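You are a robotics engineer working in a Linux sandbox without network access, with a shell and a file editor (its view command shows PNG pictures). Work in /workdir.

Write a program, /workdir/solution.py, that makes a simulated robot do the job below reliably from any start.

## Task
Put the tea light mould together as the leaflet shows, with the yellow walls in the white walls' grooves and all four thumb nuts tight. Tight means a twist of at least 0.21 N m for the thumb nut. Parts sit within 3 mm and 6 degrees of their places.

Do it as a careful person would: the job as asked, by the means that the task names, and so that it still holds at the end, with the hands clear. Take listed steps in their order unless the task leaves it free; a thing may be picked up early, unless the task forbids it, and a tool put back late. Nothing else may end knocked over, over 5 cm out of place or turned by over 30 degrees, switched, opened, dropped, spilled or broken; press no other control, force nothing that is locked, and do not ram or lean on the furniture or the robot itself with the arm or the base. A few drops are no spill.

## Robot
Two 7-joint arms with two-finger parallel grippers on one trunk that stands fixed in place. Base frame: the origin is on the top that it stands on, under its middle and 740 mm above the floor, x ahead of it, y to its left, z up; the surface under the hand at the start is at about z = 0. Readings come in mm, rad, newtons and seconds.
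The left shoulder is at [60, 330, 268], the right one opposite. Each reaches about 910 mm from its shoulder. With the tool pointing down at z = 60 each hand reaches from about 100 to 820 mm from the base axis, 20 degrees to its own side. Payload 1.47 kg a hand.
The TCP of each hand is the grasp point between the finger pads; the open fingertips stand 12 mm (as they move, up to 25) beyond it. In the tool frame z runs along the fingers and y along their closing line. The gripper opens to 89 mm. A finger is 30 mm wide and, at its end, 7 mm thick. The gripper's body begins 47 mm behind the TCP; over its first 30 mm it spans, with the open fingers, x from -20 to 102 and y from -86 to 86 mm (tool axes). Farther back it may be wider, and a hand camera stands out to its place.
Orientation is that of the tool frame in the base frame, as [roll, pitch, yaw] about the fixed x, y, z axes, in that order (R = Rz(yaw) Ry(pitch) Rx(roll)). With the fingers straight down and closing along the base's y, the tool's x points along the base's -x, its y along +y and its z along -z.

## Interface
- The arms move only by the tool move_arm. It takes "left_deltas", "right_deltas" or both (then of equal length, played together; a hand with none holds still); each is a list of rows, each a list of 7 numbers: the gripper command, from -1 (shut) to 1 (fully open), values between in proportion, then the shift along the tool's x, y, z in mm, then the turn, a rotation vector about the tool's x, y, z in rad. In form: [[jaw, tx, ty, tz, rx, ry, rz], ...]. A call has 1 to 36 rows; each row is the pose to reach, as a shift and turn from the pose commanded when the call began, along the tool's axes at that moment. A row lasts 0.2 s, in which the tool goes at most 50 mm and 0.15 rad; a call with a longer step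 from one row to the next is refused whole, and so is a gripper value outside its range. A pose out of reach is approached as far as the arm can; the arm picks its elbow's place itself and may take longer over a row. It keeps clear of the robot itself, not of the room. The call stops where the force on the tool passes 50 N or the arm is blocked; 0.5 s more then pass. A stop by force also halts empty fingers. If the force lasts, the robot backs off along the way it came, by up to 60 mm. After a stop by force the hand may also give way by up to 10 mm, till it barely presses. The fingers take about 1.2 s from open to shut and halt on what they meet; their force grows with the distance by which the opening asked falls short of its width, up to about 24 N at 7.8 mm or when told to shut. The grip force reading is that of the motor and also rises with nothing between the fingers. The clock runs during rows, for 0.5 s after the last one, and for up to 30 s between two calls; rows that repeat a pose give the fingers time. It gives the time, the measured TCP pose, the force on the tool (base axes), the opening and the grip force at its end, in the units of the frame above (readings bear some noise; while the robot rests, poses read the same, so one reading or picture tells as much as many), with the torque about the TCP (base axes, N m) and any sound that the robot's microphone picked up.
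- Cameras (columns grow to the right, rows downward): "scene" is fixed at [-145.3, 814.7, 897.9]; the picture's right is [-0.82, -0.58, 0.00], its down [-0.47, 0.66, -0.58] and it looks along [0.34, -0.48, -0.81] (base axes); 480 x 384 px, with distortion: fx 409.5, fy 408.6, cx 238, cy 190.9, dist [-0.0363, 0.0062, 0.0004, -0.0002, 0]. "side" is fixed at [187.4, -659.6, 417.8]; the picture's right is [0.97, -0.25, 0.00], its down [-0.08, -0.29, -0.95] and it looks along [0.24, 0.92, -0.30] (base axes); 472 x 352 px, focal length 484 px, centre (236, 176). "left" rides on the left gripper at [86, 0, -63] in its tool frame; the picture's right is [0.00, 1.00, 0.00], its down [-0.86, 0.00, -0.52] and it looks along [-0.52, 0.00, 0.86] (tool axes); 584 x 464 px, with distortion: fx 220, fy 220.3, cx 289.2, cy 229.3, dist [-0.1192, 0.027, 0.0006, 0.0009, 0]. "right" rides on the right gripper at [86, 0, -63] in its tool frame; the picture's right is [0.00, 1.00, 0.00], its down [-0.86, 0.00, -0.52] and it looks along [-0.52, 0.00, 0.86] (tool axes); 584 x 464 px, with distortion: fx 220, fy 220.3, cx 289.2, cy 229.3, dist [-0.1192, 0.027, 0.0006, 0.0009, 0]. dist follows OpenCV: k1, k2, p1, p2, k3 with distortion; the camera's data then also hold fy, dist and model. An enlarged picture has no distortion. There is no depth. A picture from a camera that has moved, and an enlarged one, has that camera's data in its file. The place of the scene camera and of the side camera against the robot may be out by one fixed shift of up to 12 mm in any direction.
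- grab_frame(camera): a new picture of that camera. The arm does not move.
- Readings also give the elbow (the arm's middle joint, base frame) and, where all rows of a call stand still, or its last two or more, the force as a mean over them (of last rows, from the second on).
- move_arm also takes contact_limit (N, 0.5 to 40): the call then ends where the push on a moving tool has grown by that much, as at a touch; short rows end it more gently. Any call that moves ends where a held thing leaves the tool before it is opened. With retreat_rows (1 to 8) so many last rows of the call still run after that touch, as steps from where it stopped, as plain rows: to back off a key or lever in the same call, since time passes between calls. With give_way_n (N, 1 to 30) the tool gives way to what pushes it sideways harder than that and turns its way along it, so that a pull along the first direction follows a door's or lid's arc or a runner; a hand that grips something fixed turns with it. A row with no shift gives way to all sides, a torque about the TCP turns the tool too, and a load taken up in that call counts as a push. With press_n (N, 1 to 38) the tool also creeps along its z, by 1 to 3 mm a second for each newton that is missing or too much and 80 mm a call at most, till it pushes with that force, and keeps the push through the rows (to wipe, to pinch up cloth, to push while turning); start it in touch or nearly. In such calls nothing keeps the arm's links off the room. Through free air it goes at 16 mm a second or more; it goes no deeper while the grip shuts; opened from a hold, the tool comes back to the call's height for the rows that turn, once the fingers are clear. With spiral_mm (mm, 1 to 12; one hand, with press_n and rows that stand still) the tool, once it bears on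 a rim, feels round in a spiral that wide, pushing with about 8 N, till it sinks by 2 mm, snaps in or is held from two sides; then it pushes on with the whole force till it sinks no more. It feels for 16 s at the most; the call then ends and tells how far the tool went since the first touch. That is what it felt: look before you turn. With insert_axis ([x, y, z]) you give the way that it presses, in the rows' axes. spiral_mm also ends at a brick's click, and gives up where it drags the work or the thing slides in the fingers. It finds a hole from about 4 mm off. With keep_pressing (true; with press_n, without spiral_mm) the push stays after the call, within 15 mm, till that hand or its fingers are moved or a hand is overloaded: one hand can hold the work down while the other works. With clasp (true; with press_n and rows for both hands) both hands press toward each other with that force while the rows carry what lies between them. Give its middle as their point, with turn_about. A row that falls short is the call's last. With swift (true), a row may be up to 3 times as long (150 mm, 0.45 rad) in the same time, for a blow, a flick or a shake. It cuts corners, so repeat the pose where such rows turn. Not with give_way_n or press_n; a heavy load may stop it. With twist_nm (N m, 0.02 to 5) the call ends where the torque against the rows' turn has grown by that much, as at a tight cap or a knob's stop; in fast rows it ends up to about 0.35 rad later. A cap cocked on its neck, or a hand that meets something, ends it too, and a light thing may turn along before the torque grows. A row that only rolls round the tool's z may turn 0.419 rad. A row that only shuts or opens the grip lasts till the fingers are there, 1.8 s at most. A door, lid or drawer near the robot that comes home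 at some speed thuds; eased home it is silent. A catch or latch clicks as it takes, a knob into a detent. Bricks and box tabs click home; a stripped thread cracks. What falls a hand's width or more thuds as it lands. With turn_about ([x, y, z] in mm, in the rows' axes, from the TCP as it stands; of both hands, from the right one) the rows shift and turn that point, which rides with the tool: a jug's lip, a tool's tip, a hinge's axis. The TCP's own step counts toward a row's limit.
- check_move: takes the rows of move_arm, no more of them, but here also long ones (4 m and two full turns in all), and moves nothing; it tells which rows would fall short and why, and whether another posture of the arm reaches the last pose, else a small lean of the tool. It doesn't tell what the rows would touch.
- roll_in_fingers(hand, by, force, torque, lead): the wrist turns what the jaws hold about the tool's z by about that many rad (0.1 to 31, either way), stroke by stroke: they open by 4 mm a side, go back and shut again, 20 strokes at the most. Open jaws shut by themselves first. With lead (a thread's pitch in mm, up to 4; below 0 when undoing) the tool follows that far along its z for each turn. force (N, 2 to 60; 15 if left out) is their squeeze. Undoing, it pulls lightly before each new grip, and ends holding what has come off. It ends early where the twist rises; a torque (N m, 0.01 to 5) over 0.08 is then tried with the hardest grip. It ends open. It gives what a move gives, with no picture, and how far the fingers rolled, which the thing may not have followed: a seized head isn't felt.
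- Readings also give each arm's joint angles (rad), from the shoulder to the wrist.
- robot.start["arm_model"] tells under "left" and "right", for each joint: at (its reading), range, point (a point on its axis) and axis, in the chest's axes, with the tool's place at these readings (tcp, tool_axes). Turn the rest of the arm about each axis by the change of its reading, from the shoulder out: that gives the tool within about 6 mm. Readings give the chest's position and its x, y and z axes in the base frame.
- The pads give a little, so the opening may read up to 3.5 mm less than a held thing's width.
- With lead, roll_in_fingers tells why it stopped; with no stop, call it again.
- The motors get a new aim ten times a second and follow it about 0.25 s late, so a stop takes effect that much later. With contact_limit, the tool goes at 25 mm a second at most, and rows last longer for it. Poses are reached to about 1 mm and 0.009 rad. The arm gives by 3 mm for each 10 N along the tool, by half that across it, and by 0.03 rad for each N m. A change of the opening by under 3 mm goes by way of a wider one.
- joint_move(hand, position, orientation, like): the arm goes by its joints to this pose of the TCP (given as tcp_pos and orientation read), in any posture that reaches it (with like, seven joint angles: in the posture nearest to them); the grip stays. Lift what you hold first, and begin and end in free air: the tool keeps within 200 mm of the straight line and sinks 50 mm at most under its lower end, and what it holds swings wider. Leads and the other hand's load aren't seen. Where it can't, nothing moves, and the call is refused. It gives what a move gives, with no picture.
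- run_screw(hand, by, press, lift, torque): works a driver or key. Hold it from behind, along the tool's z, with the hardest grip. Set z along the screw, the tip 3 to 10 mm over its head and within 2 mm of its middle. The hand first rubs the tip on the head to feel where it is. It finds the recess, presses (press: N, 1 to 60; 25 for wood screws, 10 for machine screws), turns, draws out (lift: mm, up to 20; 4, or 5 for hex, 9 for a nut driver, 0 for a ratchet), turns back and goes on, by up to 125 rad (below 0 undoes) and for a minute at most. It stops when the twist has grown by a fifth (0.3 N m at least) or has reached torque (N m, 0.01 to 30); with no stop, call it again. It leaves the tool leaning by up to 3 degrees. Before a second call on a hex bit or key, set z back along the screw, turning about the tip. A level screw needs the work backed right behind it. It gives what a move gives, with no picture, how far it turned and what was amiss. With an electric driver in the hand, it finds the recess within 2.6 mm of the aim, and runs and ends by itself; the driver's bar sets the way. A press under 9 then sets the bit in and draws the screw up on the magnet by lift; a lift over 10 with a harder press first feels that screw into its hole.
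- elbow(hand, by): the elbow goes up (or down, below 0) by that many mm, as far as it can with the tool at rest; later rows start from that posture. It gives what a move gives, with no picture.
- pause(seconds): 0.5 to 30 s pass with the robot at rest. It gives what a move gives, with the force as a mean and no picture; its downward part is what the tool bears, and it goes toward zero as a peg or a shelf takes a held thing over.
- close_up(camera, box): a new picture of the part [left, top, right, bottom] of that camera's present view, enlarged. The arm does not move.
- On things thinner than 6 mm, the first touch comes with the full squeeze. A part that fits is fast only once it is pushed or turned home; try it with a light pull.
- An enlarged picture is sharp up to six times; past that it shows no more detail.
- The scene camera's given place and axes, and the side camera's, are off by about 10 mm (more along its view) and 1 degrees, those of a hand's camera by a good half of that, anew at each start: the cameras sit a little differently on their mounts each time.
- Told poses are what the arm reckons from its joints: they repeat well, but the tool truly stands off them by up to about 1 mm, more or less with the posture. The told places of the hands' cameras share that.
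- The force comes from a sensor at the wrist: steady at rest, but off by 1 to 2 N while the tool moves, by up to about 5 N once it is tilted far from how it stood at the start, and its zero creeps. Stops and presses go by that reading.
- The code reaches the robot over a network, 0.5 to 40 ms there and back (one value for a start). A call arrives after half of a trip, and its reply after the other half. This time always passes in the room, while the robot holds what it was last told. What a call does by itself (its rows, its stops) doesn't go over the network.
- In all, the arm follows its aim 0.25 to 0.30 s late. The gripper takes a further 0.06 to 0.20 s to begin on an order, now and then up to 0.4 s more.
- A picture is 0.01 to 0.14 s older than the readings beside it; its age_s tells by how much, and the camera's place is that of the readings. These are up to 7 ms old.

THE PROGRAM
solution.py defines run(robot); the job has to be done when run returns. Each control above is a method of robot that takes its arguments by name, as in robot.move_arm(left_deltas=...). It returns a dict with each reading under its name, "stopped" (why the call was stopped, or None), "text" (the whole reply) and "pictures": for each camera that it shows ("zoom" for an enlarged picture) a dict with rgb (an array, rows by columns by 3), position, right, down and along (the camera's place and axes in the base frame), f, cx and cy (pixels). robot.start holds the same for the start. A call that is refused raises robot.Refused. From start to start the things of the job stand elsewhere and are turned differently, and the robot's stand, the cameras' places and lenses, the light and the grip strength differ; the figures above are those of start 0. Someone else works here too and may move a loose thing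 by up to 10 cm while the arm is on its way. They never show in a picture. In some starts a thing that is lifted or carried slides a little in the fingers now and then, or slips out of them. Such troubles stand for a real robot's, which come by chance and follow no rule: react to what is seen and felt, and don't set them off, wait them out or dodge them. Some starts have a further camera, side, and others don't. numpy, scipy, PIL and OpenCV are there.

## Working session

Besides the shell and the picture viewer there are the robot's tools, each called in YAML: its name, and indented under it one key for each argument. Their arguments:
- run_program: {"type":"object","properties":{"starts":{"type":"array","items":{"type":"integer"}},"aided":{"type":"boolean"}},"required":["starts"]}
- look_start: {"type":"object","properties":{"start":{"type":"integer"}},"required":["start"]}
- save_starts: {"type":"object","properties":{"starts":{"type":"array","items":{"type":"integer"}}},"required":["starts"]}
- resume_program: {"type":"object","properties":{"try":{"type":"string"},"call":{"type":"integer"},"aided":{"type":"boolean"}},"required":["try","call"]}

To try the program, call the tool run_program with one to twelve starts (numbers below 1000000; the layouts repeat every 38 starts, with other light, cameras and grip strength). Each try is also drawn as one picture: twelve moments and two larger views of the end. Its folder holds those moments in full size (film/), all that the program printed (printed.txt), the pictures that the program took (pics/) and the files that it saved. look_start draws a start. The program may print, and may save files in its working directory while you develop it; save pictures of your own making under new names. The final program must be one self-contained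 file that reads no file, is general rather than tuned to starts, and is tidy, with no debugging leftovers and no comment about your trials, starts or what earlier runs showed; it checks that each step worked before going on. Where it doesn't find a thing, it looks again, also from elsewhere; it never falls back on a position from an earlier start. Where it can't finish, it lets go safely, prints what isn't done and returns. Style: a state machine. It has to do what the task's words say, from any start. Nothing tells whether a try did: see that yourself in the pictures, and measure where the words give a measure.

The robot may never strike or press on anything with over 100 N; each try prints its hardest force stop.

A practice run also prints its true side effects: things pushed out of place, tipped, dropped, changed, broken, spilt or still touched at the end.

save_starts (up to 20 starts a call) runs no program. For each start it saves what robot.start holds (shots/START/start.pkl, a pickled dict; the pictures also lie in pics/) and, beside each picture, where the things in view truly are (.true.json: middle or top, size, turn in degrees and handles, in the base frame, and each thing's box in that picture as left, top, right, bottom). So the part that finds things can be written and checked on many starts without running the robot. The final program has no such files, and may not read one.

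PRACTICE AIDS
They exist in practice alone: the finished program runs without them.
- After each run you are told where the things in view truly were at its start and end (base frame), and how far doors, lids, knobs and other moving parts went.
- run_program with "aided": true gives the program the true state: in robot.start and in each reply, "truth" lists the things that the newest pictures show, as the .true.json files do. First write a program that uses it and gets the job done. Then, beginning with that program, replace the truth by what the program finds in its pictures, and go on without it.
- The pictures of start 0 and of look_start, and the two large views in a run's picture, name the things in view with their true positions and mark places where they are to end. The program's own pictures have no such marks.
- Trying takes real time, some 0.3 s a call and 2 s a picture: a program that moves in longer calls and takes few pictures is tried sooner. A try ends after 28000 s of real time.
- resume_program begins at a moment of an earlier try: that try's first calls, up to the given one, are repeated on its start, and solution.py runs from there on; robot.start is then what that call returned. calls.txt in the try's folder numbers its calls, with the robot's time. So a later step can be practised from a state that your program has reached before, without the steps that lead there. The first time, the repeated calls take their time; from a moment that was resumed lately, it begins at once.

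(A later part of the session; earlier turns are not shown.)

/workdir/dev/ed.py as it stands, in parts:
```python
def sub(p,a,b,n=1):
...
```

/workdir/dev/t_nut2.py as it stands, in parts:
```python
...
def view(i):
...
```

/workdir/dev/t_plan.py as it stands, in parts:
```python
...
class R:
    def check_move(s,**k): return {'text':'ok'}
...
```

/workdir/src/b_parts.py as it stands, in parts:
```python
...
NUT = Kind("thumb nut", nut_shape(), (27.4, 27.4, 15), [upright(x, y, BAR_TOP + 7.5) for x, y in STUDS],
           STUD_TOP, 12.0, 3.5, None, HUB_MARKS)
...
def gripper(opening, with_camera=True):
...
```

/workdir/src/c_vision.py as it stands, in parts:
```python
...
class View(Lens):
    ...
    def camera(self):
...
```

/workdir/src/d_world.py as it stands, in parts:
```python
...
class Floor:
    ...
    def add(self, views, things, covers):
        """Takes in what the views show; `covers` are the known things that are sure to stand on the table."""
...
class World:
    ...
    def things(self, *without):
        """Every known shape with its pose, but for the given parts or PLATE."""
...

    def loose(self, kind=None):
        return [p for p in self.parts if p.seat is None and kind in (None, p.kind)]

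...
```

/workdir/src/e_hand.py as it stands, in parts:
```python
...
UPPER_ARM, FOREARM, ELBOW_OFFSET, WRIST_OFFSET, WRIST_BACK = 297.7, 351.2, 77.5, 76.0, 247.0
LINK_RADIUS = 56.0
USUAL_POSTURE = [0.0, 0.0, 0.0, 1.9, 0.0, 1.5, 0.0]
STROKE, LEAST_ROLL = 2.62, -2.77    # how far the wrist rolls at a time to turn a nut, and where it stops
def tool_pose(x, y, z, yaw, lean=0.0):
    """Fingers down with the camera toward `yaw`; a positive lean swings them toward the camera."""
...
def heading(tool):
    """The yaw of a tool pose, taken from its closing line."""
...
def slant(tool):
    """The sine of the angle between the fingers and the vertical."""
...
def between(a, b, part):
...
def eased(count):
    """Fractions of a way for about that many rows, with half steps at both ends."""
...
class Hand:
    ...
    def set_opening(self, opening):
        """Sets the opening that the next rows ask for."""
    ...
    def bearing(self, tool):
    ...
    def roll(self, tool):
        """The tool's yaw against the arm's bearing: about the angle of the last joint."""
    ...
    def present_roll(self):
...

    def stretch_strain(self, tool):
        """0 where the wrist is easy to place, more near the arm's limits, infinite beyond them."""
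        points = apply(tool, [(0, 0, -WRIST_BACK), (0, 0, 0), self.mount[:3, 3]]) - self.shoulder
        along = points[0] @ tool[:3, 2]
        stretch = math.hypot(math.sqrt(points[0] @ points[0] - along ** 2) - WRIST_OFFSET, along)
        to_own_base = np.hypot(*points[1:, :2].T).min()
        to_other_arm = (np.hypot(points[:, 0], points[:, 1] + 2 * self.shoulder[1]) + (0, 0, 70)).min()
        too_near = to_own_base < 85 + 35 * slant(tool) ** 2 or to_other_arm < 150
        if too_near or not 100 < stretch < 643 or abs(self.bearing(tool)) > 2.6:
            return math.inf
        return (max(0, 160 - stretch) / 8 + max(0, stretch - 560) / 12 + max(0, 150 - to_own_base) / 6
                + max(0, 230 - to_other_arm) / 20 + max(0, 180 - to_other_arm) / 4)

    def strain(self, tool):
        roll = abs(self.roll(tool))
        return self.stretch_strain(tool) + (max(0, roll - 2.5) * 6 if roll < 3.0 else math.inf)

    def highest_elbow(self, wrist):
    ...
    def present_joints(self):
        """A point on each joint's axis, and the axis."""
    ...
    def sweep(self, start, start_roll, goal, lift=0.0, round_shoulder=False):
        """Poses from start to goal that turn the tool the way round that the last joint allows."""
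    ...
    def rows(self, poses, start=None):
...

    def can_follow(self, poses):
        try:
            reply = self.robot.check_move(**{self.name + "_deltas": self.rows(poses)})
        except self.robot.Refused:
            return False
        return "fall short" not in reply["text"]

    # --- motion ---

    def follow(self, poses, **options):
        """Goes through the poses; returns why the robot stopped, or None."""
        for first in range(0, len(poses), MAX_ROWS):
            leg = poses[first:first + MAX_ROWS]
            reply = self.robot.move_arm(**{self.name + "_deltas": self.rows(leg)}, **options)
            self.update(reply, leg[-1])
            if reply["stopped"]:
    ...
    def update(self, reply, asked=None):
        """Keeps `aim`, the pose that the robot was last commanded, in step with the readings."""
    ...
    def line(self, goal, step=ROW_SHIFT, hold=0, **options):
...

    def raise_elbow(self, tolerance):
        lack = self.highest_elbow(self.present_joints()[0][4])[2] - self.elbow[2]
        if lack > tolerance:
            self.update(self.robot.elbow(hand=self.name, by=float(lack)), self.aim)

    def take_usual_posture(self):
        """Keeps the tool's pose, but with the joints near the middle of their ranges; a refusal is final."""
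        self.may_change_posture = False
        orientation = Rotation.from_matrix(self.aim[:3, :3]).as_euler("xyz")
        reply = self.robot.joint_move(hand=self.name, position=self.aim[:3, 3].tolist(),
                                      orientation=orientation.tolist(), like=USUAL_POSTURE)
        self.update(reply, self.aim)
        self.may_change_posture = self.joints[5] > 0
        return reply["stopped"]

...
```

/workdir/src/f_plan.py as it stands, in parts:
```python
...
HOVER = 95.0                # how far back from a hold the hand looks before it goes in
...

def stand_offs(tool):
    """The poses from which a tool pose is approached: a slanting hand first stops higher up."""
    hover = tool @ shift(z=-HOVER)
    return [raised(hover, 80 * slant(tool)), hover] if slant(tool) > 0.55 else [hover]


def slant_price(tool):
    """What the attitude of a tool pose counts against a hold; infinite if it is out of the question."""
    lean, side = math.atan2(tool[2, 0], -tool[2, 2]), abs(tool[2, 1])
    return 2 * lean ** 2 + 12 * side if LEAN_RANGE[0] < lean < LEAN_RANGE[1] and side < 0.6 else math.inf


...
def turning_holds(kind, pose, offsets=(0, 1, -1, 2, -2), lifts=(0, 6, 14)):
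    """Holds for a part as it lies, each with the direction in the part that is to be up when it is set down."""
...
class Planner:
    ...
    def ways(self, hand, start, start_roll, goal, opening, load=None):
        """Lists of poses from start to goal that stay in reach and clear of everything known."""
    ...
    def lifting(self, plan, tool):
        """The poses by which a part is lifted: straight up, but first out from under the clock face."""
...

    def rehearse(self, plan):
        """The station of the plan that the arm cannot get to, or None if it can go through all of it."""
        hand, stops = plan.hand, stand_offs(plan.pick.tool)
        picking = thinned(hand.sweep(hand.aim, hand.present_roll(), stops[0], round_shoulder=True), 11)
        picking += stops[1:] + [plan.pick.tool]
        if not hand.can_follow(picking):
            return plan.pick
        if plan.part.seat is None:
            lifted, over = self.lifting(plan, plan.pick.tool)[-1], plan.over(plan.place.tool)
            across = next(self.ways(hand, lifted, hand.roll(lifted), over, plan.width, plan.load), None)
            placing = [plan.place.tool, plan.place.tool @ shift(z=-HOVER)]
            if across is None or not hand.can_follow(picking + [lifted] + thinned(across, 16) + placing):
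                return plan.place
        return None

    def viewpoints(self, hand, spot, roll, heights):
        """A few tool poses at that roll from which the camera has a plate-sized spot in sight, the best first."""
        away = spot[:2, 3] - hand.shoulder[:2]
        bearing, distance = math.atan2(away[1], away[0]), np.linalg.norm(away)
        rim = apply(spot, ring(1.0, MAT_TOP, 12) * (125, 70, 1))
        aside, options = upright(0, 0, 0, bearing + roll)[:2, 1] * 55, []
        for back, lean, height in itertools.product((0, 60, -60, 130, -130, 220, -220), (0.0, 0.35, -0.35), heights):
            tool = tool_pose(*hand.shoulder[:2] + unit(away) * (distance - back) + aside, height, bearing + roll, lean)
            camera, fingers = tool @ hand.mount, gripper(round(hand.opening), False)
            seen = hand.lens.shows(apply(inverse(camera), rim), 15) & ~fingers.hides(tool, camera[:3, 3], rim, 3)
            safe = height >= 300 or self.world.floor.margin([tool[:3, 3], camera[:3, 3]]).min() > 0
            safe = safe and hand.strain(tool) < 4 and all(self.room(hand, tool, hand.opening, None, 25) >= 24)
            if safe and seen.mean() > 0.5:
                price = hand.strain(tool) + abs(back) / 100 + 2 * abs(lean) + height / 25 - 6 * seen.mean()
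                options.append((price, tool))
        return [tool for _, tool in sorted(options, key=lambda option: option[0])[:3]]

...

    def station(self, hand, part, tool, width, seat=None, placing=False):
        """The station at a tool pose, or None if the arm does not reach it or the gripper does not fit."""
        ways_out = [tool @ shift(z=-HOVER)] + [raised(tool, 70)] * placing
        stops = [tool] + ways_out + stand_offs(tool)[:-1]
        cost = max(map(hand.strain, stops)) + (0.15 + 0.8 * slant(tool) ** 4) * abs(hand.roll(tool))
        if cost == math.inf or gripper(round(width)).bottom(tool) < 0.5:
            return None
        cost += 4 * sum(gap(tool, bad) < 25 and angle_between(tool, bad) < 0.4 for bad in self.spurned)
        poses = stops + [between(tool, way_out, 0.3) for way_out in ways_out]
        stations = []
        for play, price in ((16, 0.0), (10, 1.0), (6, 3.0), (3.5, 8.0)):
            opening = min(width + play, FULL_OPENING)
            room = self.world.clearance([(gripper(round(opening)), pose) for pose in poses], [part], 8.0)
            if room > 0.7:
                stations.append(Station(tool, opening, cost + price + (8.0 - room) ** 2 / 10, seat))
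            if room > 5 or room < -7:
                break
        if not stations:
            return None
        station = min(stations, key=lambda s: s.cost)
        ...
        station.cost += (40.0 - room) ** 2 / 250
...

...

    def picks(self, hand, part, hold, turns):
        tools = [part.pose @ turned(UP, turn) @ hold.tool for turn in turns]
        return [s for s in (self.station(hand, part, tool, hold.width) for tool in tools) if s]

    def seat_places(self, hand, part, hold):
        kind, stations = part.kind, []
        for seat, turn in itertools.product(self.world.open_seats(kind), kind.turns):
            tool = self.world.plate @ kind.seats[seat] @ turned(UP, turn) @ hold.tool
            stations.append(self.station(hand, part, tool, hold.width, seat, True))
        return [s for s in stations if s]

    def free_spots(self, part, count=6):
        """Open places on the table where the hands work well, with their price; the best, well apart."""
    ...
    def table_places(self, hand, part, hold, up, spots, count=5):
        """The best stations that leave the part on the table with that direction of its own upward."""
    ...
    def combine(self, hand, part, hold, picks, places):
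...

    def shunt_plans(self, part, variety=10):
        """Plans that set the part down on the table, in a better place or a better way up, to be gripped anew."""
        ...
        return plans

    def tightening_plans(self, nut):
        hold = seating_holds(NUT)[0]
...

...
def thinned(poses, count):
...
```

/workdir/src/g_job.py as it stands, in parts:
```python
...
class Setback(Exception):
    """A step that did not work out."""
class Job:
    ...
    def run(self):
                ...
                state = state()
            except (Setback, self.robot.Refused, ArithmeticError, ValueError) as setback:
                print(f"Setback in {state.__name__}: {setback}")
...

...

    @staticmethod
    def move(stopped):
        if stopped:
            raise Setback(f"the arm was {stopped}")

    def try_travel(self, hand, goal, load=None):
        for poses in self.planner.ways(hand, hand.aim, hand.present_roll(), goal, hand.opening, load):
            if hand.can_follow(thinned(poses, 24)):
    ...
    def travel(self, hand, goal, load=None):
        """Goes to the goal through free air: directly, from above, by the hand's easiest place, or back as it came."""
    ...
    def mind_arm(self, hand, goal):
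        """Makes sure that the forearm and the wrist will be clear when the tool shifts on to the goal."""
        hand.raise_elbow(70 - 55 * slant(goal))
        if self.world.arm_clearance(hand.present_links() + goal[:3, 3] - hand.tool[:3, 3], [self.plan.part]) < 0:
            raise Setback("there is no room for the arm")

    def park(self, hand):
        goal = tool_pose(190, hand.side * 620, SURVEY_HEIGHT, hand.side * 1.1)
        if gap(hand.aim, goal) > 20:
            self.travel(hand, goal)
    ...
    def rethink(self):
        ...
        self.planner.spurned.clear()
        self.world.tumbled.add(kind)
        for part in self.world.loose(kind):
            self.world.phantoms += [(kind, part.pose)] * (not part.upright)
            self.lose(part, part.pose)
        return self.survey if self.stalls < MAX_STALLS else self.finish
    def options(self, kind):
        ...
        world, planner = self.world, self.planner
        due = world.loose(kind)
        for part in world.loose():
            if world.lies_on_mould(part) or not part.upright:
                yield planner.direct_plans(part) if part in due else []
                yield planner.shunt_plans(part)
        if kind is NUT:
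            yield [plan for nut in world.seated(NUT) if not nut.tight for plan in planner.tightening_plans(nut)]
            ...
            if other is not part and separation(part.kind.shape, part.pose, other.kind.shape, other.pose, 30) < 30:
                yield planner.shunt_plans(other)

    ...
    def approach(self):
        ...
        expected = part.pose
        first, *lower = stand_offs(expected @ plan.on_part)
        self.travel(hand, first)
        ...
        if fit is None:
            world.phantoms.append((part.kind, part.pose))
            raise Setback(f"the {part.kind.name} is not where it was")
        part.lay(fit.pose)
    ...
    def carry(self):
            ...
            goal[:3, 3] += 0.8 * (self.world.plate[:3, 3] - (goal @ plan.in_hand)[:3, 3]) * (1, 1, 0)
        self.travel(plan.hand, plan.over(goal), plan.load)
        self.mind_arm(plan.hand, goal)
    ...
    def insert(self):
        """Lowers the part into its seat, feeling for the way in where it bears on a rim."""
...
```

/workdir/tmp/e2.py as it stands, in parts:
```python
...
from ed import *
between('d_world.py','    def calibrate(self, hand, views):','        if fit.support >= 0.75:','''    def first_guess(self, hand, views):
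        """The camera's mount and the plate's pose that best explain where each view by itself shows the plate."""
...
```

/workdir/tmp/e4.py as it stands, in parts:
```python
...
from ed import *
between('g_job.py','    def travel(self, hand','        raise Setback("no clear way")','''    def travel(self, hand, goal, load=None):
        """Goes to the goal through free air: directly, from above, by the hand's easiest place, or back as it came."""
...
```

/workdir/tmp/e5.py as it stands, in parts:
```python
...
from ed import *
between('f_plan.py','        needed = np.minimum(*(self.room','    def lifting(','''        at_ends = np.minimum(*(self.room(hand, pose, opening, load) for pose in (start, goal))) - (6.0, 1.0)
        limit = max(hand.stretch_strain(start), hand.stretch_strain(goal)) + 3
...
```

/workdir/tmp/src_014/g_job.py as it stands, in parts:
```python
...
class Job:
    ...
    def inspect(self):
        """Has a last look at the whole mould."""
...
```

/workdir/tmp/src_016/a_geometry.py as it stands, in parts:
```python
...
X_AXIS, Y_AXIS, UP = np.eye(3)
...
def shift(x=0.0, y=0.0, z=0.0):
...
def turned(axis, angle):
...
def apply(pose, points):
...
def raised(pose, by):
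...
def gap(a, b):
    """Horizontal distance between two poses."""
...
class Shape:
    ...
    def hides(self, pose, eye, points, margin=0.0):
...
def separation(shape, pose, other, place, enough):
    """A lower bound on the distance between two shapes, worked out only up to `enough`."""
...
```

```bash
cd /workdir && cp -r src tmp/src_020 && cat dev/ed.py && grep -n "def tint_share" -A22 src/c_vision.py && grep -n "def sees" -B1 -A14 src/c_vision.py && grep -n "def blockers" -A10 src/c_vision.py
```

```text
def sub(p,a,b,n=1):
    p='/workdir/src/'+p if not p.startswith('/') else p
    s=open(p).read(); assert a in s,(p,a); open(p,'w').write(s.replace(a,b) if n==0 else s.replace(a,b,n))
def between(p,a,b,new):
    p='/workdir/src/'+p if not p.startswith('/') else p
    s=open(p).read(); i=s.index(a); j=s.index(b,i) if b else len(s); open(p,'w').write(s[:i]+new+s[j:])
251:def tint_share(views, kind, pose, things):
252-    """How much of the part's middle shows its tint, and how much of it is in sight at all."""
253-    middle = kind.edges[:, :3].mean(axis=0)
254-    inner = kind.edges[::max(1, len(kind.edges) // 40), :3] - middle
255-    points = apply(pose, middle + np.vstack([0.8 * inner, 0.6 * inner]))
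256-    shares, sight = [], 0.0
257-    for view in views:
258-        seen = view.sees(points, things)
259-        if seen.any():
260-            shares.append(view.values(view.tint(kind.tint), points[seen]))
261-            sight = max(sight, seen.mean())
262-    return (float(np.concatenate(shares).mean()), sight) if shares else (0.0, 0.0)
263-
264-
265-def lies_flipped(views, kind, pose, things):
266-    """Whether the marks show the part to be the other way round."""
267-    verdict = 0.0
268-    for view, mark, (sign, place) in itertools.product(views, kind.marks, ((-1, pose), (1, pose @ kind.flip))):
269-        eye, count = view.camera[:3, 3], len(mark.points)
270-        points = apply(place, np.vstack([mark.points, mark.plain]))
271-        sight = eye - points[0]
272-        square_on = unit(sight) @ place[:3, :3] @ mark.facing
273-        seen = view.sees(points, things) & ~kind.shape.hides(place, eye, points, -0.8)
76-
77:    def sees(self, points, things):
78-        camera = self.camera
79-        seen = self.shows(apply(inverse(camera), points))
80-        for shape, pose, margin in self.blockers(things):
81-            seen[seen] = ~shape.hides(pose, camera[:3, 3], points[seen], margin)
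82-        return seen
83-
84-    def background(self, things, tint, stride, far=1500.0):
85-        """Small pictures of the known things: their depth, and where they could be taken for the tint."""
86-        camera, rays = self.camera, self.rays(stride)
87-        ends = apply(camera, far * rays.reshape(-1, 3))
88-        depth, alike = np.ones(len(ends)), np.zeros(len(ends), bool)
89-        for shape, pose, margin in self.blockers(things, 1.0):
90-            hits = shape.first_hit(pose, camera[:3, 3], ends, margin)
91-            alike = np.where(hits < depth, tint in shape.tints, alike)
74:    def blockers(self, things, margin=1.5):
75-        return [(self.fingers, self.tool, 2.0 if self.hand.calibrated else 7.0)] + [(*t, margin) for t in things]
76-
77-    def sees(self, points, things):
78-        camera = self.camera
79-        seen = self.shows(apply(inverse(camera), points))
80-        for shape, pose, margin in self.blockers(things):
81-            seen[seen] = ~shape.hides(pose, camera[:3, 3], points[seen], margin)
82-        return seen
83-
84-    def background(self, things, tint, stride, far=1500.0):
```

```bash
cd /workdir && cat > tmp/e1.py <<'E'
import sys; sys.path.insert(0,'dev')
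from ed import sub, between
between('e_hand.py','    def stretch_strain(self, tool):','    def strain(self, tool):','''    def stretch_strain(self, tool):
        """0 where the wrist is easy to place, more near the arm's limits, infinite beyond them."""
        wrist = tool[:3, 3] - WRIST_BACK * tool[:3, 2] - self.shoulder
        along = wrist @ tool[:3, 2]
        stretch = math.hypot(math.sqrt(max(wrist @ wrist - along ** 2, 0.0)) - WRIST_OFFSET, along)
        points, lack = apply(tool, [(0, 0, -210), (0, 0, -60), (0, 0, 0), self.mount[:3, 3]]), 0.0
        for side, height, wanted in ((1, *OWN_BASE), (-1, *OTHER_BASE)):
            away = points - (self.shoulder[0], side * self.shoulder[1], height)
            away[:, 2] = np.maximum(away[:, 2], 0)
            lack = max(lack, *(wanted - np.linalg.norm(away, axis=1)))
        if lack > 52 or not 100 < stretch < 643 or abs(self.bearing(tool)) > 2.6:
            return math.inf
        return max(0, stretch - 560) / 12 + lack / 3.5

''')
sub('e_hand.py','USUAL_POSTURE =','''OWN_BASE = 230.0, (205, 150, 120, 120)      # its height; how far off it wrist, body, TCP and camera work freely
OTHER_BASE = 340.0, (222, 170, 145, 145)
USUAL_POSTURE =''')
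between('e_hand.py','    def can_follow(self, poses):','    # --- motion ---','''    def can_follow(self, poses, any_posture=False):
        """Whether the arm gets to all the poses; with any_posture, it may need another posture for the last."""
        try:
            text = self.robot.check_move(**{self.name + "_deltas": self.rows(poses)})["text"]
        except self.robot.Refused:
            return False
        return "fall short" not in text or any_posture and f"short: row {len(poses)} (" in text and "another" in text

''')
between('e_hand.py','    def raise_elbow(self, tolerance):','    def take_usual_posture','''    def swing_elbow(self, by):
        self.update(self.robot.elbow(hand=self.name, by=float(by)), self.aim)

    def raise_elbow(self, tolerance):
        lack = self.highest_elbow(self.present_joints()[0][4])[2] - self.elbow[2]
        if lack > tolerance:
            self.swing_elbow(lack)

''')
between('f_plan.py','    def rehearse(self, plan):','    def viewpoints','''    def rehearse(self, plan):
        """The station of the plan that the arm cannot get to, or None if it can go through all of it."""
        hand, stops = plan.hand, stand_offs(plan.pick.tool)
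        picking = thinned(hand.sweep(hand.aim, hand.present_roll(), stops[0], round_shoulder=True), 11)
        picking += stops[1:] + [plan.pick.tool]
        on_stud = plan.part.kind is NUT and (plan.part.seat, plan.place.seat) != (None, None)
        if plan.part.seat is not None:
            return None if hand.can_follow(picking, on_stud) else plan.pick
        picking += self.lifting(plan, plan.pick.tool)
        if not hand.can_follow(picking):
            return plan.pick
        lifted, over = picking[-1], plan.over(plan.place.tool)
        across = next(self.ways(hand, lifted, hand.roll(lifted), over, plan.width, plan.load), None)
        placing = [plan.place.tool @ shift(z=-HOVER), plan.place.tool]
        return None if across and hand.can_follow(picking + thinned(across, 16) + placing, on_stud) else plan.place

''')
sub('f_plan.py','''    def station(self, hand, part, tool, width, seat=None, placing=False):''','''    @staticmethod
    def effort(hand, tool):
        """What it takes of the arm to come to a tool pose and to rise from it."""
        strain = max(map(hand.strain, [tool, raised(tool, 90)] + stand_offs(tool)))
        return strain + (0.15 + 0.8 * slant(tool) ** 4) * abs(hand.roll(tool))

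    def station(self, hand, part, tool, width, seat=None, placing=False):''')
sub('f_plan.py','''        cost = max(map(hand.strain, stops)) + (0.15 + 0.8 * slant(tool) ** 4) * abs(hand.roll(tool))
''','''        cost = self.effort(hand, tool)
''')
between('f_plan.py','    def picks(self, hand, part, hold, turns):','    def seat_places','''    def picks(self, hand, part, hold, turns):
        """The stations at which a part can be taken; those from which it is hard to see cost more."""
        stations = [self.station(hand, part, part.pose @ turned(UP, turn) @ hold.tool, hold.width) for turn in turns]
        stations = [s for s in stations if s]
        for station in stations if part.seat is None else ():
            eyes = [(station.tool @ shift(z=-back) @ hand.mount)[:3, 3] for back in (0, HOVER)]
            station.cost += 12 * max(0.0, max(self.world.hidden_share(part, eye) for eye in eyes) - 0.2)
        return stations

''')
between('f_plan.py','    def shunt_plans(self, part, variety=10):','    def tightening_plans','''    def shunt_plans(self, part, batch=50):
        """Batches of plans that set the part down in a better place or a better way up, to be gripped anew."""
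        if part.kind.round and abs(part.pose[2, 2]) < 0.999:
            part.pose = part.pose @ turned(UP, math.atan2(part.pose[2, 1], part.pose[2, 0]))
        options = [(self.effort(hand, part.pose @ hold.tool), hand, hold, up)
                   for hold, up in turning_holds(part.kind, part.pose) for hand in self.hands]
        plans, spots, settled = [], self.free_spots(part), set()
        for effort, hand, hold, up in sorted(options, key=lambda option: option[0] + option[2].price):
            attitude = (hand, *up.round(2), *hold.tool[:3, :3].round(2).flat)
            picks = effort < math.inf and attitude not in settled and self.picks(hand, part, hold, [0.0])
            if picks and separation(gripper(round(hold.width + 5)), hold.tool, part.kind.shape, np.eye(4), 2.0) > 0.5:
                places = self.table_places(hand, part, hold, up, spots)
                plans += self.combine(hand, part, hold, picks, places)
                if places and picks[0].cost < effort + 2:
                    settled.add(attitude)
            if len(plans) > batch:
                yield plans
                plans = []
        yield plans

''')
sub('d_world.py','''    def loose(self, kind=None):''','''    def hidden_share(self, part, eye):
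        """How much of a part the other things hide from an eye."""
        points = apply(part.pose, part.kind.edges[::max(1, len(part.kind.edges) // 24), :3])
        return np.any([shape.hides(pose, eye, points) for shape, pose in self.things(part)], axis=0).mean()

    def loose(self, kind=None):''')
sub('g_job.py','''        hand.raise_elbow(70 - 55 * slant(goal))
''','''        hand.raise_elbow(70 - 55 * slant(goal))
        swings = [-60, -40]
        while not hand.can_follow([goal]):
            if not swings:
                raise Setback("the arm cannot get there")
            hand.swing_elbow(swings.pop(0))
''')
sub('g_job.py','Makes sure that the forearm and the wrist will be clear when the tool shifts on to the goal.','Sets the elbow so that the tool can shift on to the goal, with the forearm and the wrist clear.')
sub('g_job.py','''        self.world.tumbled.add(kind)
        for part in self.world.loose(kind):''','''        self.world.tumbled.add(kind)
        if not self.world.loose(kind):
            self.world.phantoms.clear()
        for part in self.world.loose(kind):''')
sub('g_job.py','''        due = world.loose(kind)
''','''        due = world.loose(kind)

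        def shunts(part):
            return itertools.islice(planner.shunt_plans(part), 4)

''')
sub('g_job.py','yield planner.shunt_plans(part)','yield from shunts(part)',0)
sub('g_job.py','yield planner.shunt_plans(other)','yield from shunts(other)')
sub('g_job.py','''            world.phantoms.append((part.kind, part.pose))
''','''            world.phantoms += [(part.kind, part.pose)] * (world.hidden_share(part, view.camera[:3, 3]) < 0.3)
''')
sub('g_job.py','except (Setback, self.robot.Refused, ArithmeticError, ValueError) as setback:','except (Setback, self.robot.Refused, ArithmeticError, LookupError, ValueError, cv2.error) as setback:')
E
python3 tmp/e1.py && cat > dev/probe.py <<'E'
def run(robot):
    job=Job(robot); L,R=job.hands
    for h in job.hands: h.line(raised(h.aim,380-h.aim[2,3]))
    def st(h,l,*a): print(l,h.tool[:3,3].round(),round(heading(h.tool),2),h.joints,h.elbow,*a)
    job.park(R); L.set_opening(40)
    for xy,yaw,frm in (((204,331),.6,(397,-31)),((204,331),0,(397,600)),((195,280),-.5,(397,0)),((190,390),.8,(397,0)),((180,331),2,(397,0))):
        job.travel(L,tool_pose(*frm,200,.5)); L.raise_elbow(0); job.travel(L,tool_pose(*xy,134,yaw)); g=tool_pose(*xy,94,yaw); st(L,'hover',L.can_follow([g]),L.can_follow([g],True))
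        for by in (-60,-40):
            L.swing_elbow(by); ok=L.can_follow([g]); st(L,' swung',ok)
            if ok: break
        if ok: L.line(g,step=4); st(L,' down'); L.line(raised(g,95),step=16); st(L,' up')
    job.travel(L,tool_pose(300,247,380,0)); L.raise_elbow(0)
    for like in ([0,0.4,0,1.2,3.0,-1.2,-2.5],[0,0.4,0,1.2,-3.0,-1.2,2.5],[1.4,.4,-1.1,2.2,-2.6,-.8,2.5]):
      try:
        rep=robot.joint_move(hand='left',position=L.aim[:3,3].tolist(),orientation=Rotation.from_matrix(L.aim[:3,:3]).as_euler('xyz').tolist(),like=like)
        L.update(rep,L.aim); st(L,'flipped')
      except robot.Refused as e: print('flip refused',e); continue
      for k in range(5):
        try: print(L.take_usual_posture()); st(L,'usual'); break
        except robot.Refused as e:
            print('refused',k,e); L.raise_elbow(0); job.travel(L,tool_pose(300+40*k,247+20*k,380-15*k,0.3*k-.6)); st(L,'moved')
E
python3 dev/build.py dev/probe.py; (python3 dev/t_plan.py 22 20 12 32 > tmp/plan_a.txt 2>&1 &) 
```

```text
2444 lines
```

run_program:
  starts: [12]

```text
start 12: the program crashed; ended at 77 s after 105 calls; force stops 0; side effects: none; picture: runs/023_start12/film.png
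truly, at the start (base frame, mm): mould plate middle [237.0, 426.0, 39.0], turned -86.0 degrees; mould core middle [372.0, 453.0, 10.0], turned 75.0 degrees; long mould wall middle [316.0, 592.0, 20.0], turned -176.0 degrees; short mould wall middle [42.0, 497.0, 20.0], turned -164.0 degrees; clamp bar middle [141.0, 221.0, 16.0], turned -113.0 degrees; mould core middle [297.0, 198.0, 10.0], turned -105.0 degrees; long mould wall middle [137.0, 682.0, 20.0], turned 16.0 degrees; short mould wall middle [333.0, 721.0, 20.0], turned 132.0 degrees; clamp bar middle [112.0, 153.0, 16.0], turned -113.0 degrees; thumb nut middle [397.0, -31.0, 8.0], turned -110.0 degrees; thumb nut middle [353.0, 385.0, 8.0], turned 43.0 degrees; thumb nut middle [321.0, 261.0, 8.0], turned -113.0 degrees; thumb nut middle [409.0, 302.0, 8.0], turned 166.0 degrees; resin clock face middle [286.0, -100.0, 46.0], turned -65.0 degrees; clock face block middle [286.0, -100.0, 20.0], turned -90.0 degrees; clock leaflet middle [580.0, -355.0, 133.0], turned -90.0 degrees
truly, at the end (base frame, mm): mould plate middle [237.0, 426.0, 39.0], turned -86.0 degrees; mould core middle [372.0, 453.0, 10.0], turned 75.0 degrees; long mould wall middle [316.0, 592.0, 20.0], turned -176.0 degrees; short mould wall middle [42.0, 497.0, 20.0], turned -164.0 degrees; clamp bar middle [141.0, 221.0, 16.0], turned -113.0 degrees; mould core middle [297.0, 198.0, 10.0], turned -105.0 degrees; long mould wall middle [137.0, 682.0, 20.0], turned 16.0 degrees; short mould wall middle [333.0, 721.0, 20.0], turned 132.0 degrees; clamp bar middle [112.0, 153.0, 16.0], turned -113.0 degrees; thumb nut middle [397.0, -31.0, 8.0], turned -110.0 degrees; thumb nut middle [353.0, 385.0, 8.0], turned 43.0 degrees;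 thumb nut middle [321.0, 261.0, 8.0], turned -113.0 degrees; thumb nut middle [409.0, 302.0, 8.0], turned 166.0 degrees; mould leaflet middle [549.0, 389.0, 133.0], turned -90.0 degrees; clamp bar rest middle [126.0, 187.0, 6.0], turned -113.0 degrees; clock movement middle [220.0, -655.0, 27.0], turned -90.0 degrees
hover [204. 331. 134.] 0.6 [-0.236, -1.456, 0.26, 3.161, 0.267, 1.438, 0.36] [-214.   250.1  352.1] False True
 swung [204. 331. 134.] 0.6 [-0.401, -1.506, 0.445, 3.145, 0.445, 1.503, 0.195] [-198.  196.  334.] False
 swung [204. 331. 134.] 0.6 [-0.401, -1.504, 0.442, 3.145, 0.445, 1.501, 0.195] [-198.4  195.9  335. ] False
hover [204. 331. 134.] 0.0 [-0.325, -1.482, 0.37, 3.152, 0.368, 1.471, -0.326] [-206.1  220.   342.9] False True
 swung [204. 331. 134.] 0.0 [-0.375, -1.499, 0.422, 3.147, 0.421, 1.494, -0.375] [-201.2  203.9  337.1] False
 swung [204. 331. 134.] 0.0 [-0.414, -1.513, 0.461, 3.143, 0.459, 1.511, -0.414] [-196.1  192.   332. ] False
hover [195. 280. 134.] -0.5 [0.124, -1.463, 0.272, 3.161, 0.274, 1.442, -0.384] [-225.1  351.   349.9] False True
 swung [195. 280. 134.] -0.5 [-0.052, -1.513, 0.459, 3.142, 0.459, 1.511, -0.553] [-227.9  291.   331.9] False
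 swung [195. 280. 134.] -0.5 [-0.054, -1.511, 0.457, 3.143, 0.457, 1.511, -0.553] [-227.9  291.   331.9] False
hover [190. 390. 133.] 0.8 [-0.698, -1.468, 0.305, 3.161, 0.311, 1.454, 0.098] [-148.7  134.   348.1] False True
 swung [190. 390. 134.] 0.8 [-0.822, -1.515, 0.445, 3.149, 0.445, 1.51, -0.024] [-121.   102.   332.1] False
 swung [190. 390. 133.] 0.8 [-0.824, -1.511, 0.442, 3.149, 0.445, 1.508, -0.024] [-120.   102.2  333.2] False
Traceback (most recent call last):
  File "solution.py", line 2430, in run
    job.travel(L,tool_pose(*frm,200,.5)); L.raise_elbow(0); job.travel(L,tool_pose(*xy,134,yaw)); g=tool_pose(*xy,94,yaw); st(L,'hover',L.can_follow([g]),L.can_follow([g],True))
                                                            ~~~~~~~~~~^^^^^^^^^^^^^^^^^^^^^^^^^^
  File "solution.py", line 1957, in travel
    raise Setback("no clear way")
<run_path>.Setback: no clear way
```

```bash
cd /workdir && cat tmp/plan_a.txt; cat > tmp/e2.py <<'E'
import sys; sys.path.insert(0,'dev')
from ed import sub, between
between('f_plan.py','def stand_offs(tool):','def slant_price','''def headroom(hand, tool):
    """How much higher than usual the hand stops over a pose for which the arm has to fold up tight."""
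    return 130.0 * (gap(tool, shift(*hand.shoulder)) < 175 and slant(tool) < 0.1)


def stand_offs(hand, tool):
    """The poses from which a tool pose is approached: a slanting hand or a folded arm first stops higher up."""
    hover, rise = tool @ shift(z=-HOVER), 80 * slant(tool) if slant(tool) > 0.55 else headroom(hand, tool)
    return [raised(hover, rise), hover] if rise else [hover]


''')
between('f_plan.py','    def rehearse(self, plan):','    def viewpoints','''    def rehearse(self, plan):
        """The station of the plan that the arm cannot get to, or None if it can go through all of it."""
        hand, pick, place = plan.hand, plan.pick.tool, plan.place.tool
        first, *lower = stand_offs(hand, pick)
        picking = thinned(hand.sweep(hand.aim, hand.present_roll(), first, round_shoulder=True), 11)
        if plan.part.seat is not None:
            return None if hand.can_follow(picking + [pick], any_posture=True) else plan.pick
        picking += lower + [pick] + self.lifting(plan, pick)
        if not hand.can_follow(picking):
            return plan.pick
        over = raised(plan.over(place), headroom(hand, place))
        across = next(self.ways(hand, picking[-1], hand.roll(picking[-1]), over, plan.width, plan.load), None)
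        on_stud = plan.part.kind is NUT and plan.place.seat is not None
        placing = [place] if on_stud else [place, place @ shift(z=-HOVER)]
        return None if across and hand.can_follow(picking + thinned(across, 16) + placing, on_stud) else plan.place

''')
sub('f_plan.py','+ stand_offs(tool)','+ stand_offs(hand, tool)',0)
sub('g_job.py','stand_offs(expected','stand_offs(hand, expected')
sub('g_job.py','self.travel(plan.hand, plan.over(goal), plan.load)','self.travel(plan.hand, raised(plan.over(goal), headroom(plan.hand, goal)), plan.load)')
sub('g_job.py','swings = [-60, -40]','swings = [200, -60, -40]')
E
python3 tmp/e2.py && grep -n "stand_offs" src/*.py && cat > dev/probe.py <<'E'
def run(robot):
    job=Job(robot); L,R=job.hands
    for h in job.hands: h.line(raised(h.aim,380-h.aim[2,3]))
    def st(h,l,*a): print(l,h.tool[:3,3].round(),round(heading(h.tool),2),h.joints,h.elbow,*a)
    job.park(R); L.set_opening(40)
    for xy,yaw,frm in (((204,331),.6,(397,-31)),((204,331),0,(397,600)),((195,280),-.5,(397,0)),((190,390),.8,(397,0)),((190,331),2,(397,0))):
        job.travel(L,tool_pose(*frm,200,.5)); L.raise_elbow(0); job.travel(L,tool_pose(*xy,264,yaw)); g=tool_pose(*xy,94,yaw); st(L,'hover',L.can_follow([g]),L.can_follow([g],True))
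        for by in (200,-60,-40):
            L.swing_elbow(by); ok=L.can_follow([g]); st(L,' swung',ok)
            if ok: break
        if ok: L.line(raised(g,40)); L.line(g,step=4); st(L,' down'); L.line(raised(g,95),step=16); st(L,' up')
    job.travel(L,tool_pose(300,247,380,0)); L.raise_elbow(0)
    for like in ([0,0.4,0,1.2,3.0,-1.2,-2.5],[0,0.4,0,1.2,-3.0,-1.2,2.5],[1.4,.4,-1.1,2.2,-2.6,-.8,2.5]):
      try:
        rep=robot.joint_move(hand='left',position=L.aim[:3,3].tolist(),orientation=Rotation.from_matrix(L.aim[:3,:3]).as_euler('xyz').tolist(),like=like)
        L.update(rep,L.aim); st(L,'flipped')
      except robot.Refused as e: print('flip refused',e); continue
      for k in range(5):
        try: print(L.take_usual_posture()); st(L,'usual'); break
        except robot.Refused as e:
            print('refused',k,e); L.raise_elbow(0); job.try_travel(L,tool_pose(300+40*k,247+20*k,380-15*k,0.3*k-.6)); st(L,'moved')
E
python3 dev/build.py dev/probe.py; grep -l "Setback\|" /dev/null; python3 - <<'E'
import sys; sys.path.insert(0,'/workdir/dev')
import glob,pickle,numpy as np
from replay import load
import inspect; print(inspect.getsource(load))
E
```

```text
22 l1 r4 l3 l3 l3 l3 r3 r4 l1 r2 [nut r4/-0.26>-0.26 w27 at280,260] l1 [nut r13/-0.52>-0.52 w27 at280,260] l1 roll-room 43 36s
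20 l4 r4 l3 l3 r3 l8/-0.50 r3 r5/-0.25 l1 r1 [nut r5/-0.39>-0.39 w27 at380,-220] r1 [nut r4/-0.26>-0.26 w27 at380,-220] r1 roll-room 47 49s
12 l1 l4/-0.25 l3 l5/-0.25 l3 l6/-0.25 l5/-0.25 l7/-0.50 l1 l1 l1 l21 roll-room -31 19s
32 r4 r8/0.25 l3 r6/0.50 l3 l3 l3 r7/0.50 l1 l1 r1 [nut r19/1.18>1.18 w27 at420,-200] r1 roll-room 23 65s
src/f_plan.py:46:def stand_offs(hand, tool):
src/f_plan.py:174:        first, *lower = stand_offs(hand, pick)
src/f_plan.py:209:        strain = max(map(hand.strain, [tool, raised(tool, 90)] + stand_offs(hand, tool)))
src/f_plan.py:215:        stops = [tool] + ways_out + stand_offs(hand, tool)[:-1]
src/g_job.py:299:        first, *lower = stand_offs(hand, expected @ plan.on_part)
2449 lines
def load(r):
    out=[]; f=open(folder(r.split(':')[0])+'/rec.pkl' if ':' not in r else glob.glob(f"/workdir/runs/{int(r.split(':')[0]):03d}_start{r.split(':')[1]}")[0]+'/rec.pkl','rb')
    while True:
        try: out.append(pickle.load(f))
        except EOFError: return out
```

run_program:
  starts: [12]

```text
start 12: the program ran to its end; ended at 99 s after 72 calls; force stops 0; side effects: none; picture: runs/024_start12/film.png
truly, at the start (base frame, mm): mould plate middle [237.0, 426.0, 39.0], turned -86.0 degrees; mould core middle [372.0, 453.0, 10.0], turned 75.0 degrees; long mould wall middle [316.0, 592.0, 20.0], turned -176.0 degrees; short mould wall middle [42.0, 497.0, 20.0], turned -164.0 degrees; clamp bar middle [141.0, 221.0, 16.0], turned -113.0 degrees; mould core middle [297.0, 198.0, 10.0], turned -105.0 degrees; long mould wall middle [137.0, 682.0, 20.0], turned 16.0 degrees; short mould wall middle [333.0, 721.0, 20.0], turned 132.0 degrees; clamp bar middle [112.0, 153.0, 16.0], turned -113.0 degrees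; thumb nut middle [397.0, -31.0, 8.0], turned -110.0 degrees; thumb nut middle [353.0, 385.0, 8.0], turned 43.0 degrees; thumb nut middle [321.0, 261.0, 8.0], turned -113.0 degrees; thumb nut middle [409.0, 302.0, 8.0], turned 166.0 degrees; resin clock face middle [286.0, -100.0, 46.0], turned -65.0 degrees; clock face block middle [286.0, -100.0, 20.0], turned -90.0 degrees; clock leaflet middle [580.0, -355.0, 133.0], turned -90.0 degrees
truly, at the end (base frame, mm): mould plate middle [237.0, 426.0, 39.0], turned -86.0 degrees; mould core middle [372.0, 453.0, 10.0], turned 75.0 degrees; long mould wall middle [316.0, 592.0, 20.0], turned -176.0 degrees; short mould wall middle [42.0, 497.0, 20.0], turned -164.0 degrees; clamp bar middle [141.0, 221.0, 16.0], turned -113.0 degrees; mould core middle [297.0, 198.0, 10.0], turned -105.0 degrees; long mould wall middle [137.0, 682.0, 20.0], turned 16.0 degrees; short mould wall middle [333.0, 721.0, 20.0], turned 132.0 degrees; clamp bar middle [112.0, 153.0, 16.0], turned -113.0 degrees; thumb nut middle [397.0, -31.0, 8.0], turned -110.0 degrees; thumb nut middle [353.0, 385.0, 8.0], turned 43.0 degrees; thumb nut middle [321.0, 261.0, 8.0], turned -113.0 degrees; thumb nut middle [409.0, 302.0, 8.0], turned 166.0 degrees; clock movement middle [220.0, -655.0, 27.0], turned -90.0 degrees; stud holder middle [296.0, -533.0, 6.0], turned -90.0 degrees; mould leaflet middle [549.0, 389.0, 133.0], turned -90.0 degrees
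   265.1  400.1] True True
 swung [205. 331. 265.] 0.6 [-0.223, -1.286, 0.106, 2.754, 0.106, 1.672, 0.419] [-199.   265.1  400.1] True
 down [204. 331. 130.] 0.6 [-0.354, -1.497, 0.421, 3.161, 0.417, 1.478, 0.239] [-203.1  210.   336.9]
 up [204. 331. 189.] 0.6 [-0.442, -1.438, 0.309, 2.985, 0.312, 1.59, 0.206] [-190.   193.9  355.9]
hover [204. 331. 264.] 0.0 [-0.436, -1.318, 0.209, 2.749, 0.209, 1.705, -0.356] [-180.8  205.1  391.1] True True
 swung [205. 331. 264.] 0.0 [-0.332, -1.299, 0.159, 2.752, 0.159, 1.686, -0.269] [-190.8  234.9  396.8] True
 down [205. 332. 130.] -0.0 [-0.353, -1.489, 0.414, 3.159, 0.412, 1.471, -0.358] [-203.   210.8  340.1]
 up [204. 331. 189.] 0.0 [-0.428, -1.445, 0.311, 2.988, 0.307, 1.59, -0.38] [-192.1  197.   353.9]
hover [195. 280. 264.] -0.5 [0.084, -1.299, 0.138, 2.756, 0.134, 1.682, -0.361] [-208.   345.2  397. ] True True
 swung [195. 280. 264.] -0.5 [0.312, -1.283, 0.019, 2.761, 0.023, 1.663, -0.178] [-193.1  411.1  402.1] True
 down [195. 280. 130.] -0.5 [0.009, -1.492, 0.408, 3.161, 0.412, 1.477, -0.497] [-228.9  312.2  339. ]
 up [195. 280. 188.] -0.51 [-0.08, -1.456, 0.321, 2.99, 0.318, 1.595, -0.539] [-223.   291.   351.2]
hover [190. 390. 264.] 0.8 [-0.476, -1.286, 0.023, 2.761, 0.023, 1.667, 0.328] [-176.1  207.   400. ] True True
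 swung [190. 390. 264.] 0.8 [-0.478, -1.286, 0.024, 2.761, 0.023, 1.667, 0.328] [-176.   205.9  400.9] True
 down [190. 390. 130.] 0.8 [-0.775, -1.501, 0.408, 3.163, 0.408, 1.48, 0.012] [-132.   112.9  336.9]
 up [190. 390. 190.] 0.8 [-0.871, -1.456, 0.314, 2.986, 0.316, 1.599, -0.017] [-111.  101.  351.]
hover [190. 331. 264.] 2.0 [-0.534, -1.4, 0.236, 2.758, 0.237, 1.775, 1.557] [-174.9  177.1  368.2] False False
 swung [190. 331. 264.] 2.0 [-0.534, -1.4, 0.237, 2.758, 0.237, 1.775, 1.557] [-174.9  177.1  368.2] False
 swung [190. 331. 265.] 2.0 [1.127, -1.599, -0.401, 2.714, -0.445, 1.988, 2.95] [-47.8 605.  308.1] False
 swung [190. 331. 265.] 2.0 [1.18, -1.618, -0.408, 2.709, -0.457, 2.012, 2.995] [-32.9 611.2 301.9] False
flipped [300. 247. 380.] -0.0 [0.888, -0.26, -0.415, 1.85, 3.035, -1.532, -2.655] [ 58.1 366.1 563.9]
None
usual [300. 247. 380.] 0.0 [0.354, -0.733, -0.014, 2.22, -0.009, 1.655, 0.344] [-86.7 385.2 521.1]
flipped [300. 247. 380.] -0.0 [-0.883, -0.426, 0.805, 1.868, -2.838, -1.58, 3.016] [ 33.  238.  549.9]
None
usual [300. 246. 380.] -0.0 [0.291, -0.731, 0.026, 2.218, 0.016, 1.655, 0.309] [-90.  374.1 521. ]
flip refused it found no way there; nothing moved
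```

```bash
cd /workdir && cat > tmp/e3.py <<'E'
import sys; sys.path.insert(0,'dev')
from ed import sub, between
between('e_hand.py','    def can_follow(self, poses, any_posture=False):','    # --- motion ---','''    def can_follow(self, poses):
        try:
            reply = self.robot.check_move(**{self.name + "_deltas": self.rows(poses)})
        except self.robot.Refused:
            return False
        return "fall short" not in reply["text"]

''')
sub('f_plan.py','picking + [pick], any_posture=True)','picking + [pick])')
between('f_plan.py','        on_stud = plan.part.kind is NUT','    def viewpoints','''        placing = [place] + stand_offs(hand, place)[:1]
        return None if across and hand.can_follow(picking + thinned(across, 16) + placing) else plan.place

''')
sub('g_job.py','while not hand.can_follow([goal]):','while not hand.can_follow([between(hand.aim, goal, part) for part in eased(24)]):')
E
python3 tmp/e3.py && cat > dev/probe.py <<'E'
def run(robot):
    job=Job(robot); L,R=job.hands
    for h in job.hands: h.line(raised(h.aim,380-h.aim[2,3]))
    def st(h,l,*a): print(l,h.tool[:3,3].round(),round(heading(h.tool),2),h.joints,h.elbow,*a)
    job.park(R); L.set_opening(40)
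    for xy,yaw,frm in (((204,331),.6,(397,-31)),((204,331),0,(397,600)),((195,280),-.5,(397,0)),((190,390),.8,(397,0)),((220,331),1,(397,0)),((190,331),0,(397,0))):
        job.travel(L,tool_pose(*frm,200,.5)); L.raise_elbow(0); job.travel(L,tool_pose(*xy,264,yaw)); g=tool_pose(*xy,94,yaw)
        cf=lambda: L.can_follow([between(L.aim,g,p) for p in eased(24)])
        ok=cf(); st(L,'hover',L.can_follow([g]),ok)
        for by in (200,-60,-40):
            if ok: break
            L.swing_elbow(by); ok=cf(); st(L,' swung',ok)
        if ok: L.line(raised(g,40)); L.line(g,step=4); st(L,' down'); L.line(raised(g,95),step=16)
E
python3 dev/build.py dev/probe.py
```

```text
2439 lines
```

run_program:
  starts: [12]

```text
start 12: the program ran to its end; ended at 81 s after 66 calls; force stops 0; side effects: none; picture: runs/025_start12/film.png
truly, at the start (base frame, mm): mould plate middle [237.0, 426.0, 39.0], turned -86.0 degrees; mould core middle [372.0, 453.0, 10.0], turned 75.0 degrees; long mould wall middle [316.0, 592.0, 20.0], turned -176.0 degrees; short mould wall middle [42.0, 497.0, 20.0], turned -164.0 degrees; clamp bar middle [141.0, 221.0, 16.0], turned -113.0 degrees; mould core middle [297.0, 198.0, 10.0], turned -105.0 degrees; long mould wall middle [137.0, 682.0, 20.0], turned 16.0 degrees; short mould wall middle [333.0, 721.0, 20.0], turned 132.0 degrees; clamp bar middle [112.0, 153.0, 16.0], turned -113.0 degrees; thumb nut middle [397.0, -31.0, 8.0], turned -110.0 degrees; thumb nut middle [353.0, 385.0, 8.0], turned 43.0 degrees; thumb nut middle [321.0, 261.0, 8.0], turned -113.0 degrees; thumb nut middle [409.0, 302.0, 8.0], turned 166.0 degrees; resin clock face middle [286.0, -100.0, 46.0], turned -65.0 degrees; clock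 face block middle [286.0, -100.0, 20.0], turned -90.0 degrees; clock leaflet middle [580.0, -355.0, 133.0], turned -90.0 degrees
truly, at the end (base frame, mm): mould plate middle [237.0, 426.0, 39.0], turned -86.0 degrees; mould core middle [372.0, 453.0, 10.0], turned 75.0 degrees; long mould wall middle [316.0, 592.0, 20.0], turned -176.0 degrees; short mould wall middle [42.0, 497.0, 20.0], turned -164.0 degrees; clamp bar middle [141.0, 221.0, 16.0], turned -113.0 degrees; mould core middle [297.0, 198.0, 10.0], turned -105.0 degrees; long mould wall middle [137.0, 682.0, 20.0], turned 16.0 degrees; short mould wall middle [333.0, 721.0, 20.0], turned 132.0 degrees; clamp bar middle [112.0, 153.0, 16.0], turned -113.0 degrees; thumb nut middle [397.0, -31.0, 8.0], turned -110.0 degrees; thumb nut middle [353.0, 385.0, 8.0], turned 43.0 degrees; thumb nut middle [321.0, 261.0, 8.0], turned -113.0 degrees; thumb nut middle [409.0, 302.0, 8.0], turned 166.0 degrees; clamp bar rest middle [126.0, 187.0, 6.0], turned -113.0 degrees; clock movement middle [220.0, -655.0, 27.0], turned -90.0 degrees; mould leaflet middle [549.0, 389.0, 133.0], turned -90.0 degrees
hover [204. 331. 264.] 0.6 [-0.22, -1.292, 0.108, 2.758, 0.106, 1.672, 0.421] [-199.9  266.1  399. ] True True
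 down [204. 332. 130.] 0.6 [-0.356, -1.491, 0.415, 3.161, 0.415, 1.473, 0.237] [-202.9  210.1  339. ]
hover [204. 331. 264.] 0.0 [-0.436, -1.33, 0.215, 2.751, 0.209, 1.707, -0.353] [-182.1  205.1  388.2] True True
 down [204. 331. 129.] 0.0 [-0.354, -1.489, 0.419, 3.161, 0.417, 1.475, -0.358] [-203.   210.   340.1]
hover [195. 280. 264.] -0.5 [0.089, -1.3, 0.134, 2.758, 0.133, 1.681, -0.361] [-208.  347.  397.] True True
 down [195. 280. 131.] -0.5 [0.009, -1.494, 0.41, 3.159, 0.41, 1.477, -0.497] [-229.   311.9  337.9]
hover [190. 390. 262.] 0.8 [-0.468, -1.286, 0.012, 2.766, 0.016, 1.663, 0.339] [-177.9  209.   401. ] True True
 down [190. 390. 131.] 0.8 [-0.785, -1.503, 0.408, 3.159, 0.412, 1.487, 0.009] [-130.1  111.1  336.1]
hover [220. 330. 263.] 0.99 [-0.394, -1.244, 0.215, 2.737, 0.202, 1.644, 0.684] [-177.1  219.1  410.9] True True
 down [221. 331.  94.] 1.0 [0.665, -1.599, -0.956, 3.163, -0.958, 1.583, 1.679] [-145.   545.1  290.1]
hover [190. 332. 264.] 0.0 [1.196, -1.628, -0.414, 2.709, -0.464, 2.021, 1.011] [-28.9 613.  299. ] False False
 swung [190. 331. 264.] 0.0 [0.098, -1.342, -0.049, 2.77, -0.049, 1.716, 0.082] [-212.   359.1  385. ] False
 swung [190. 331. 264.] 0.0 [0.953, -1.532, -0.374, 2.73, -0.398, 1.913, 0.799] [-92.7 578.2 328.1] False
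 swung [190. 331. 264.] 0.0 [1.255, -1.651, -0.421, 2.704, -0.476, 2.047, 1.061] [-11.  618.  291.9] False
```

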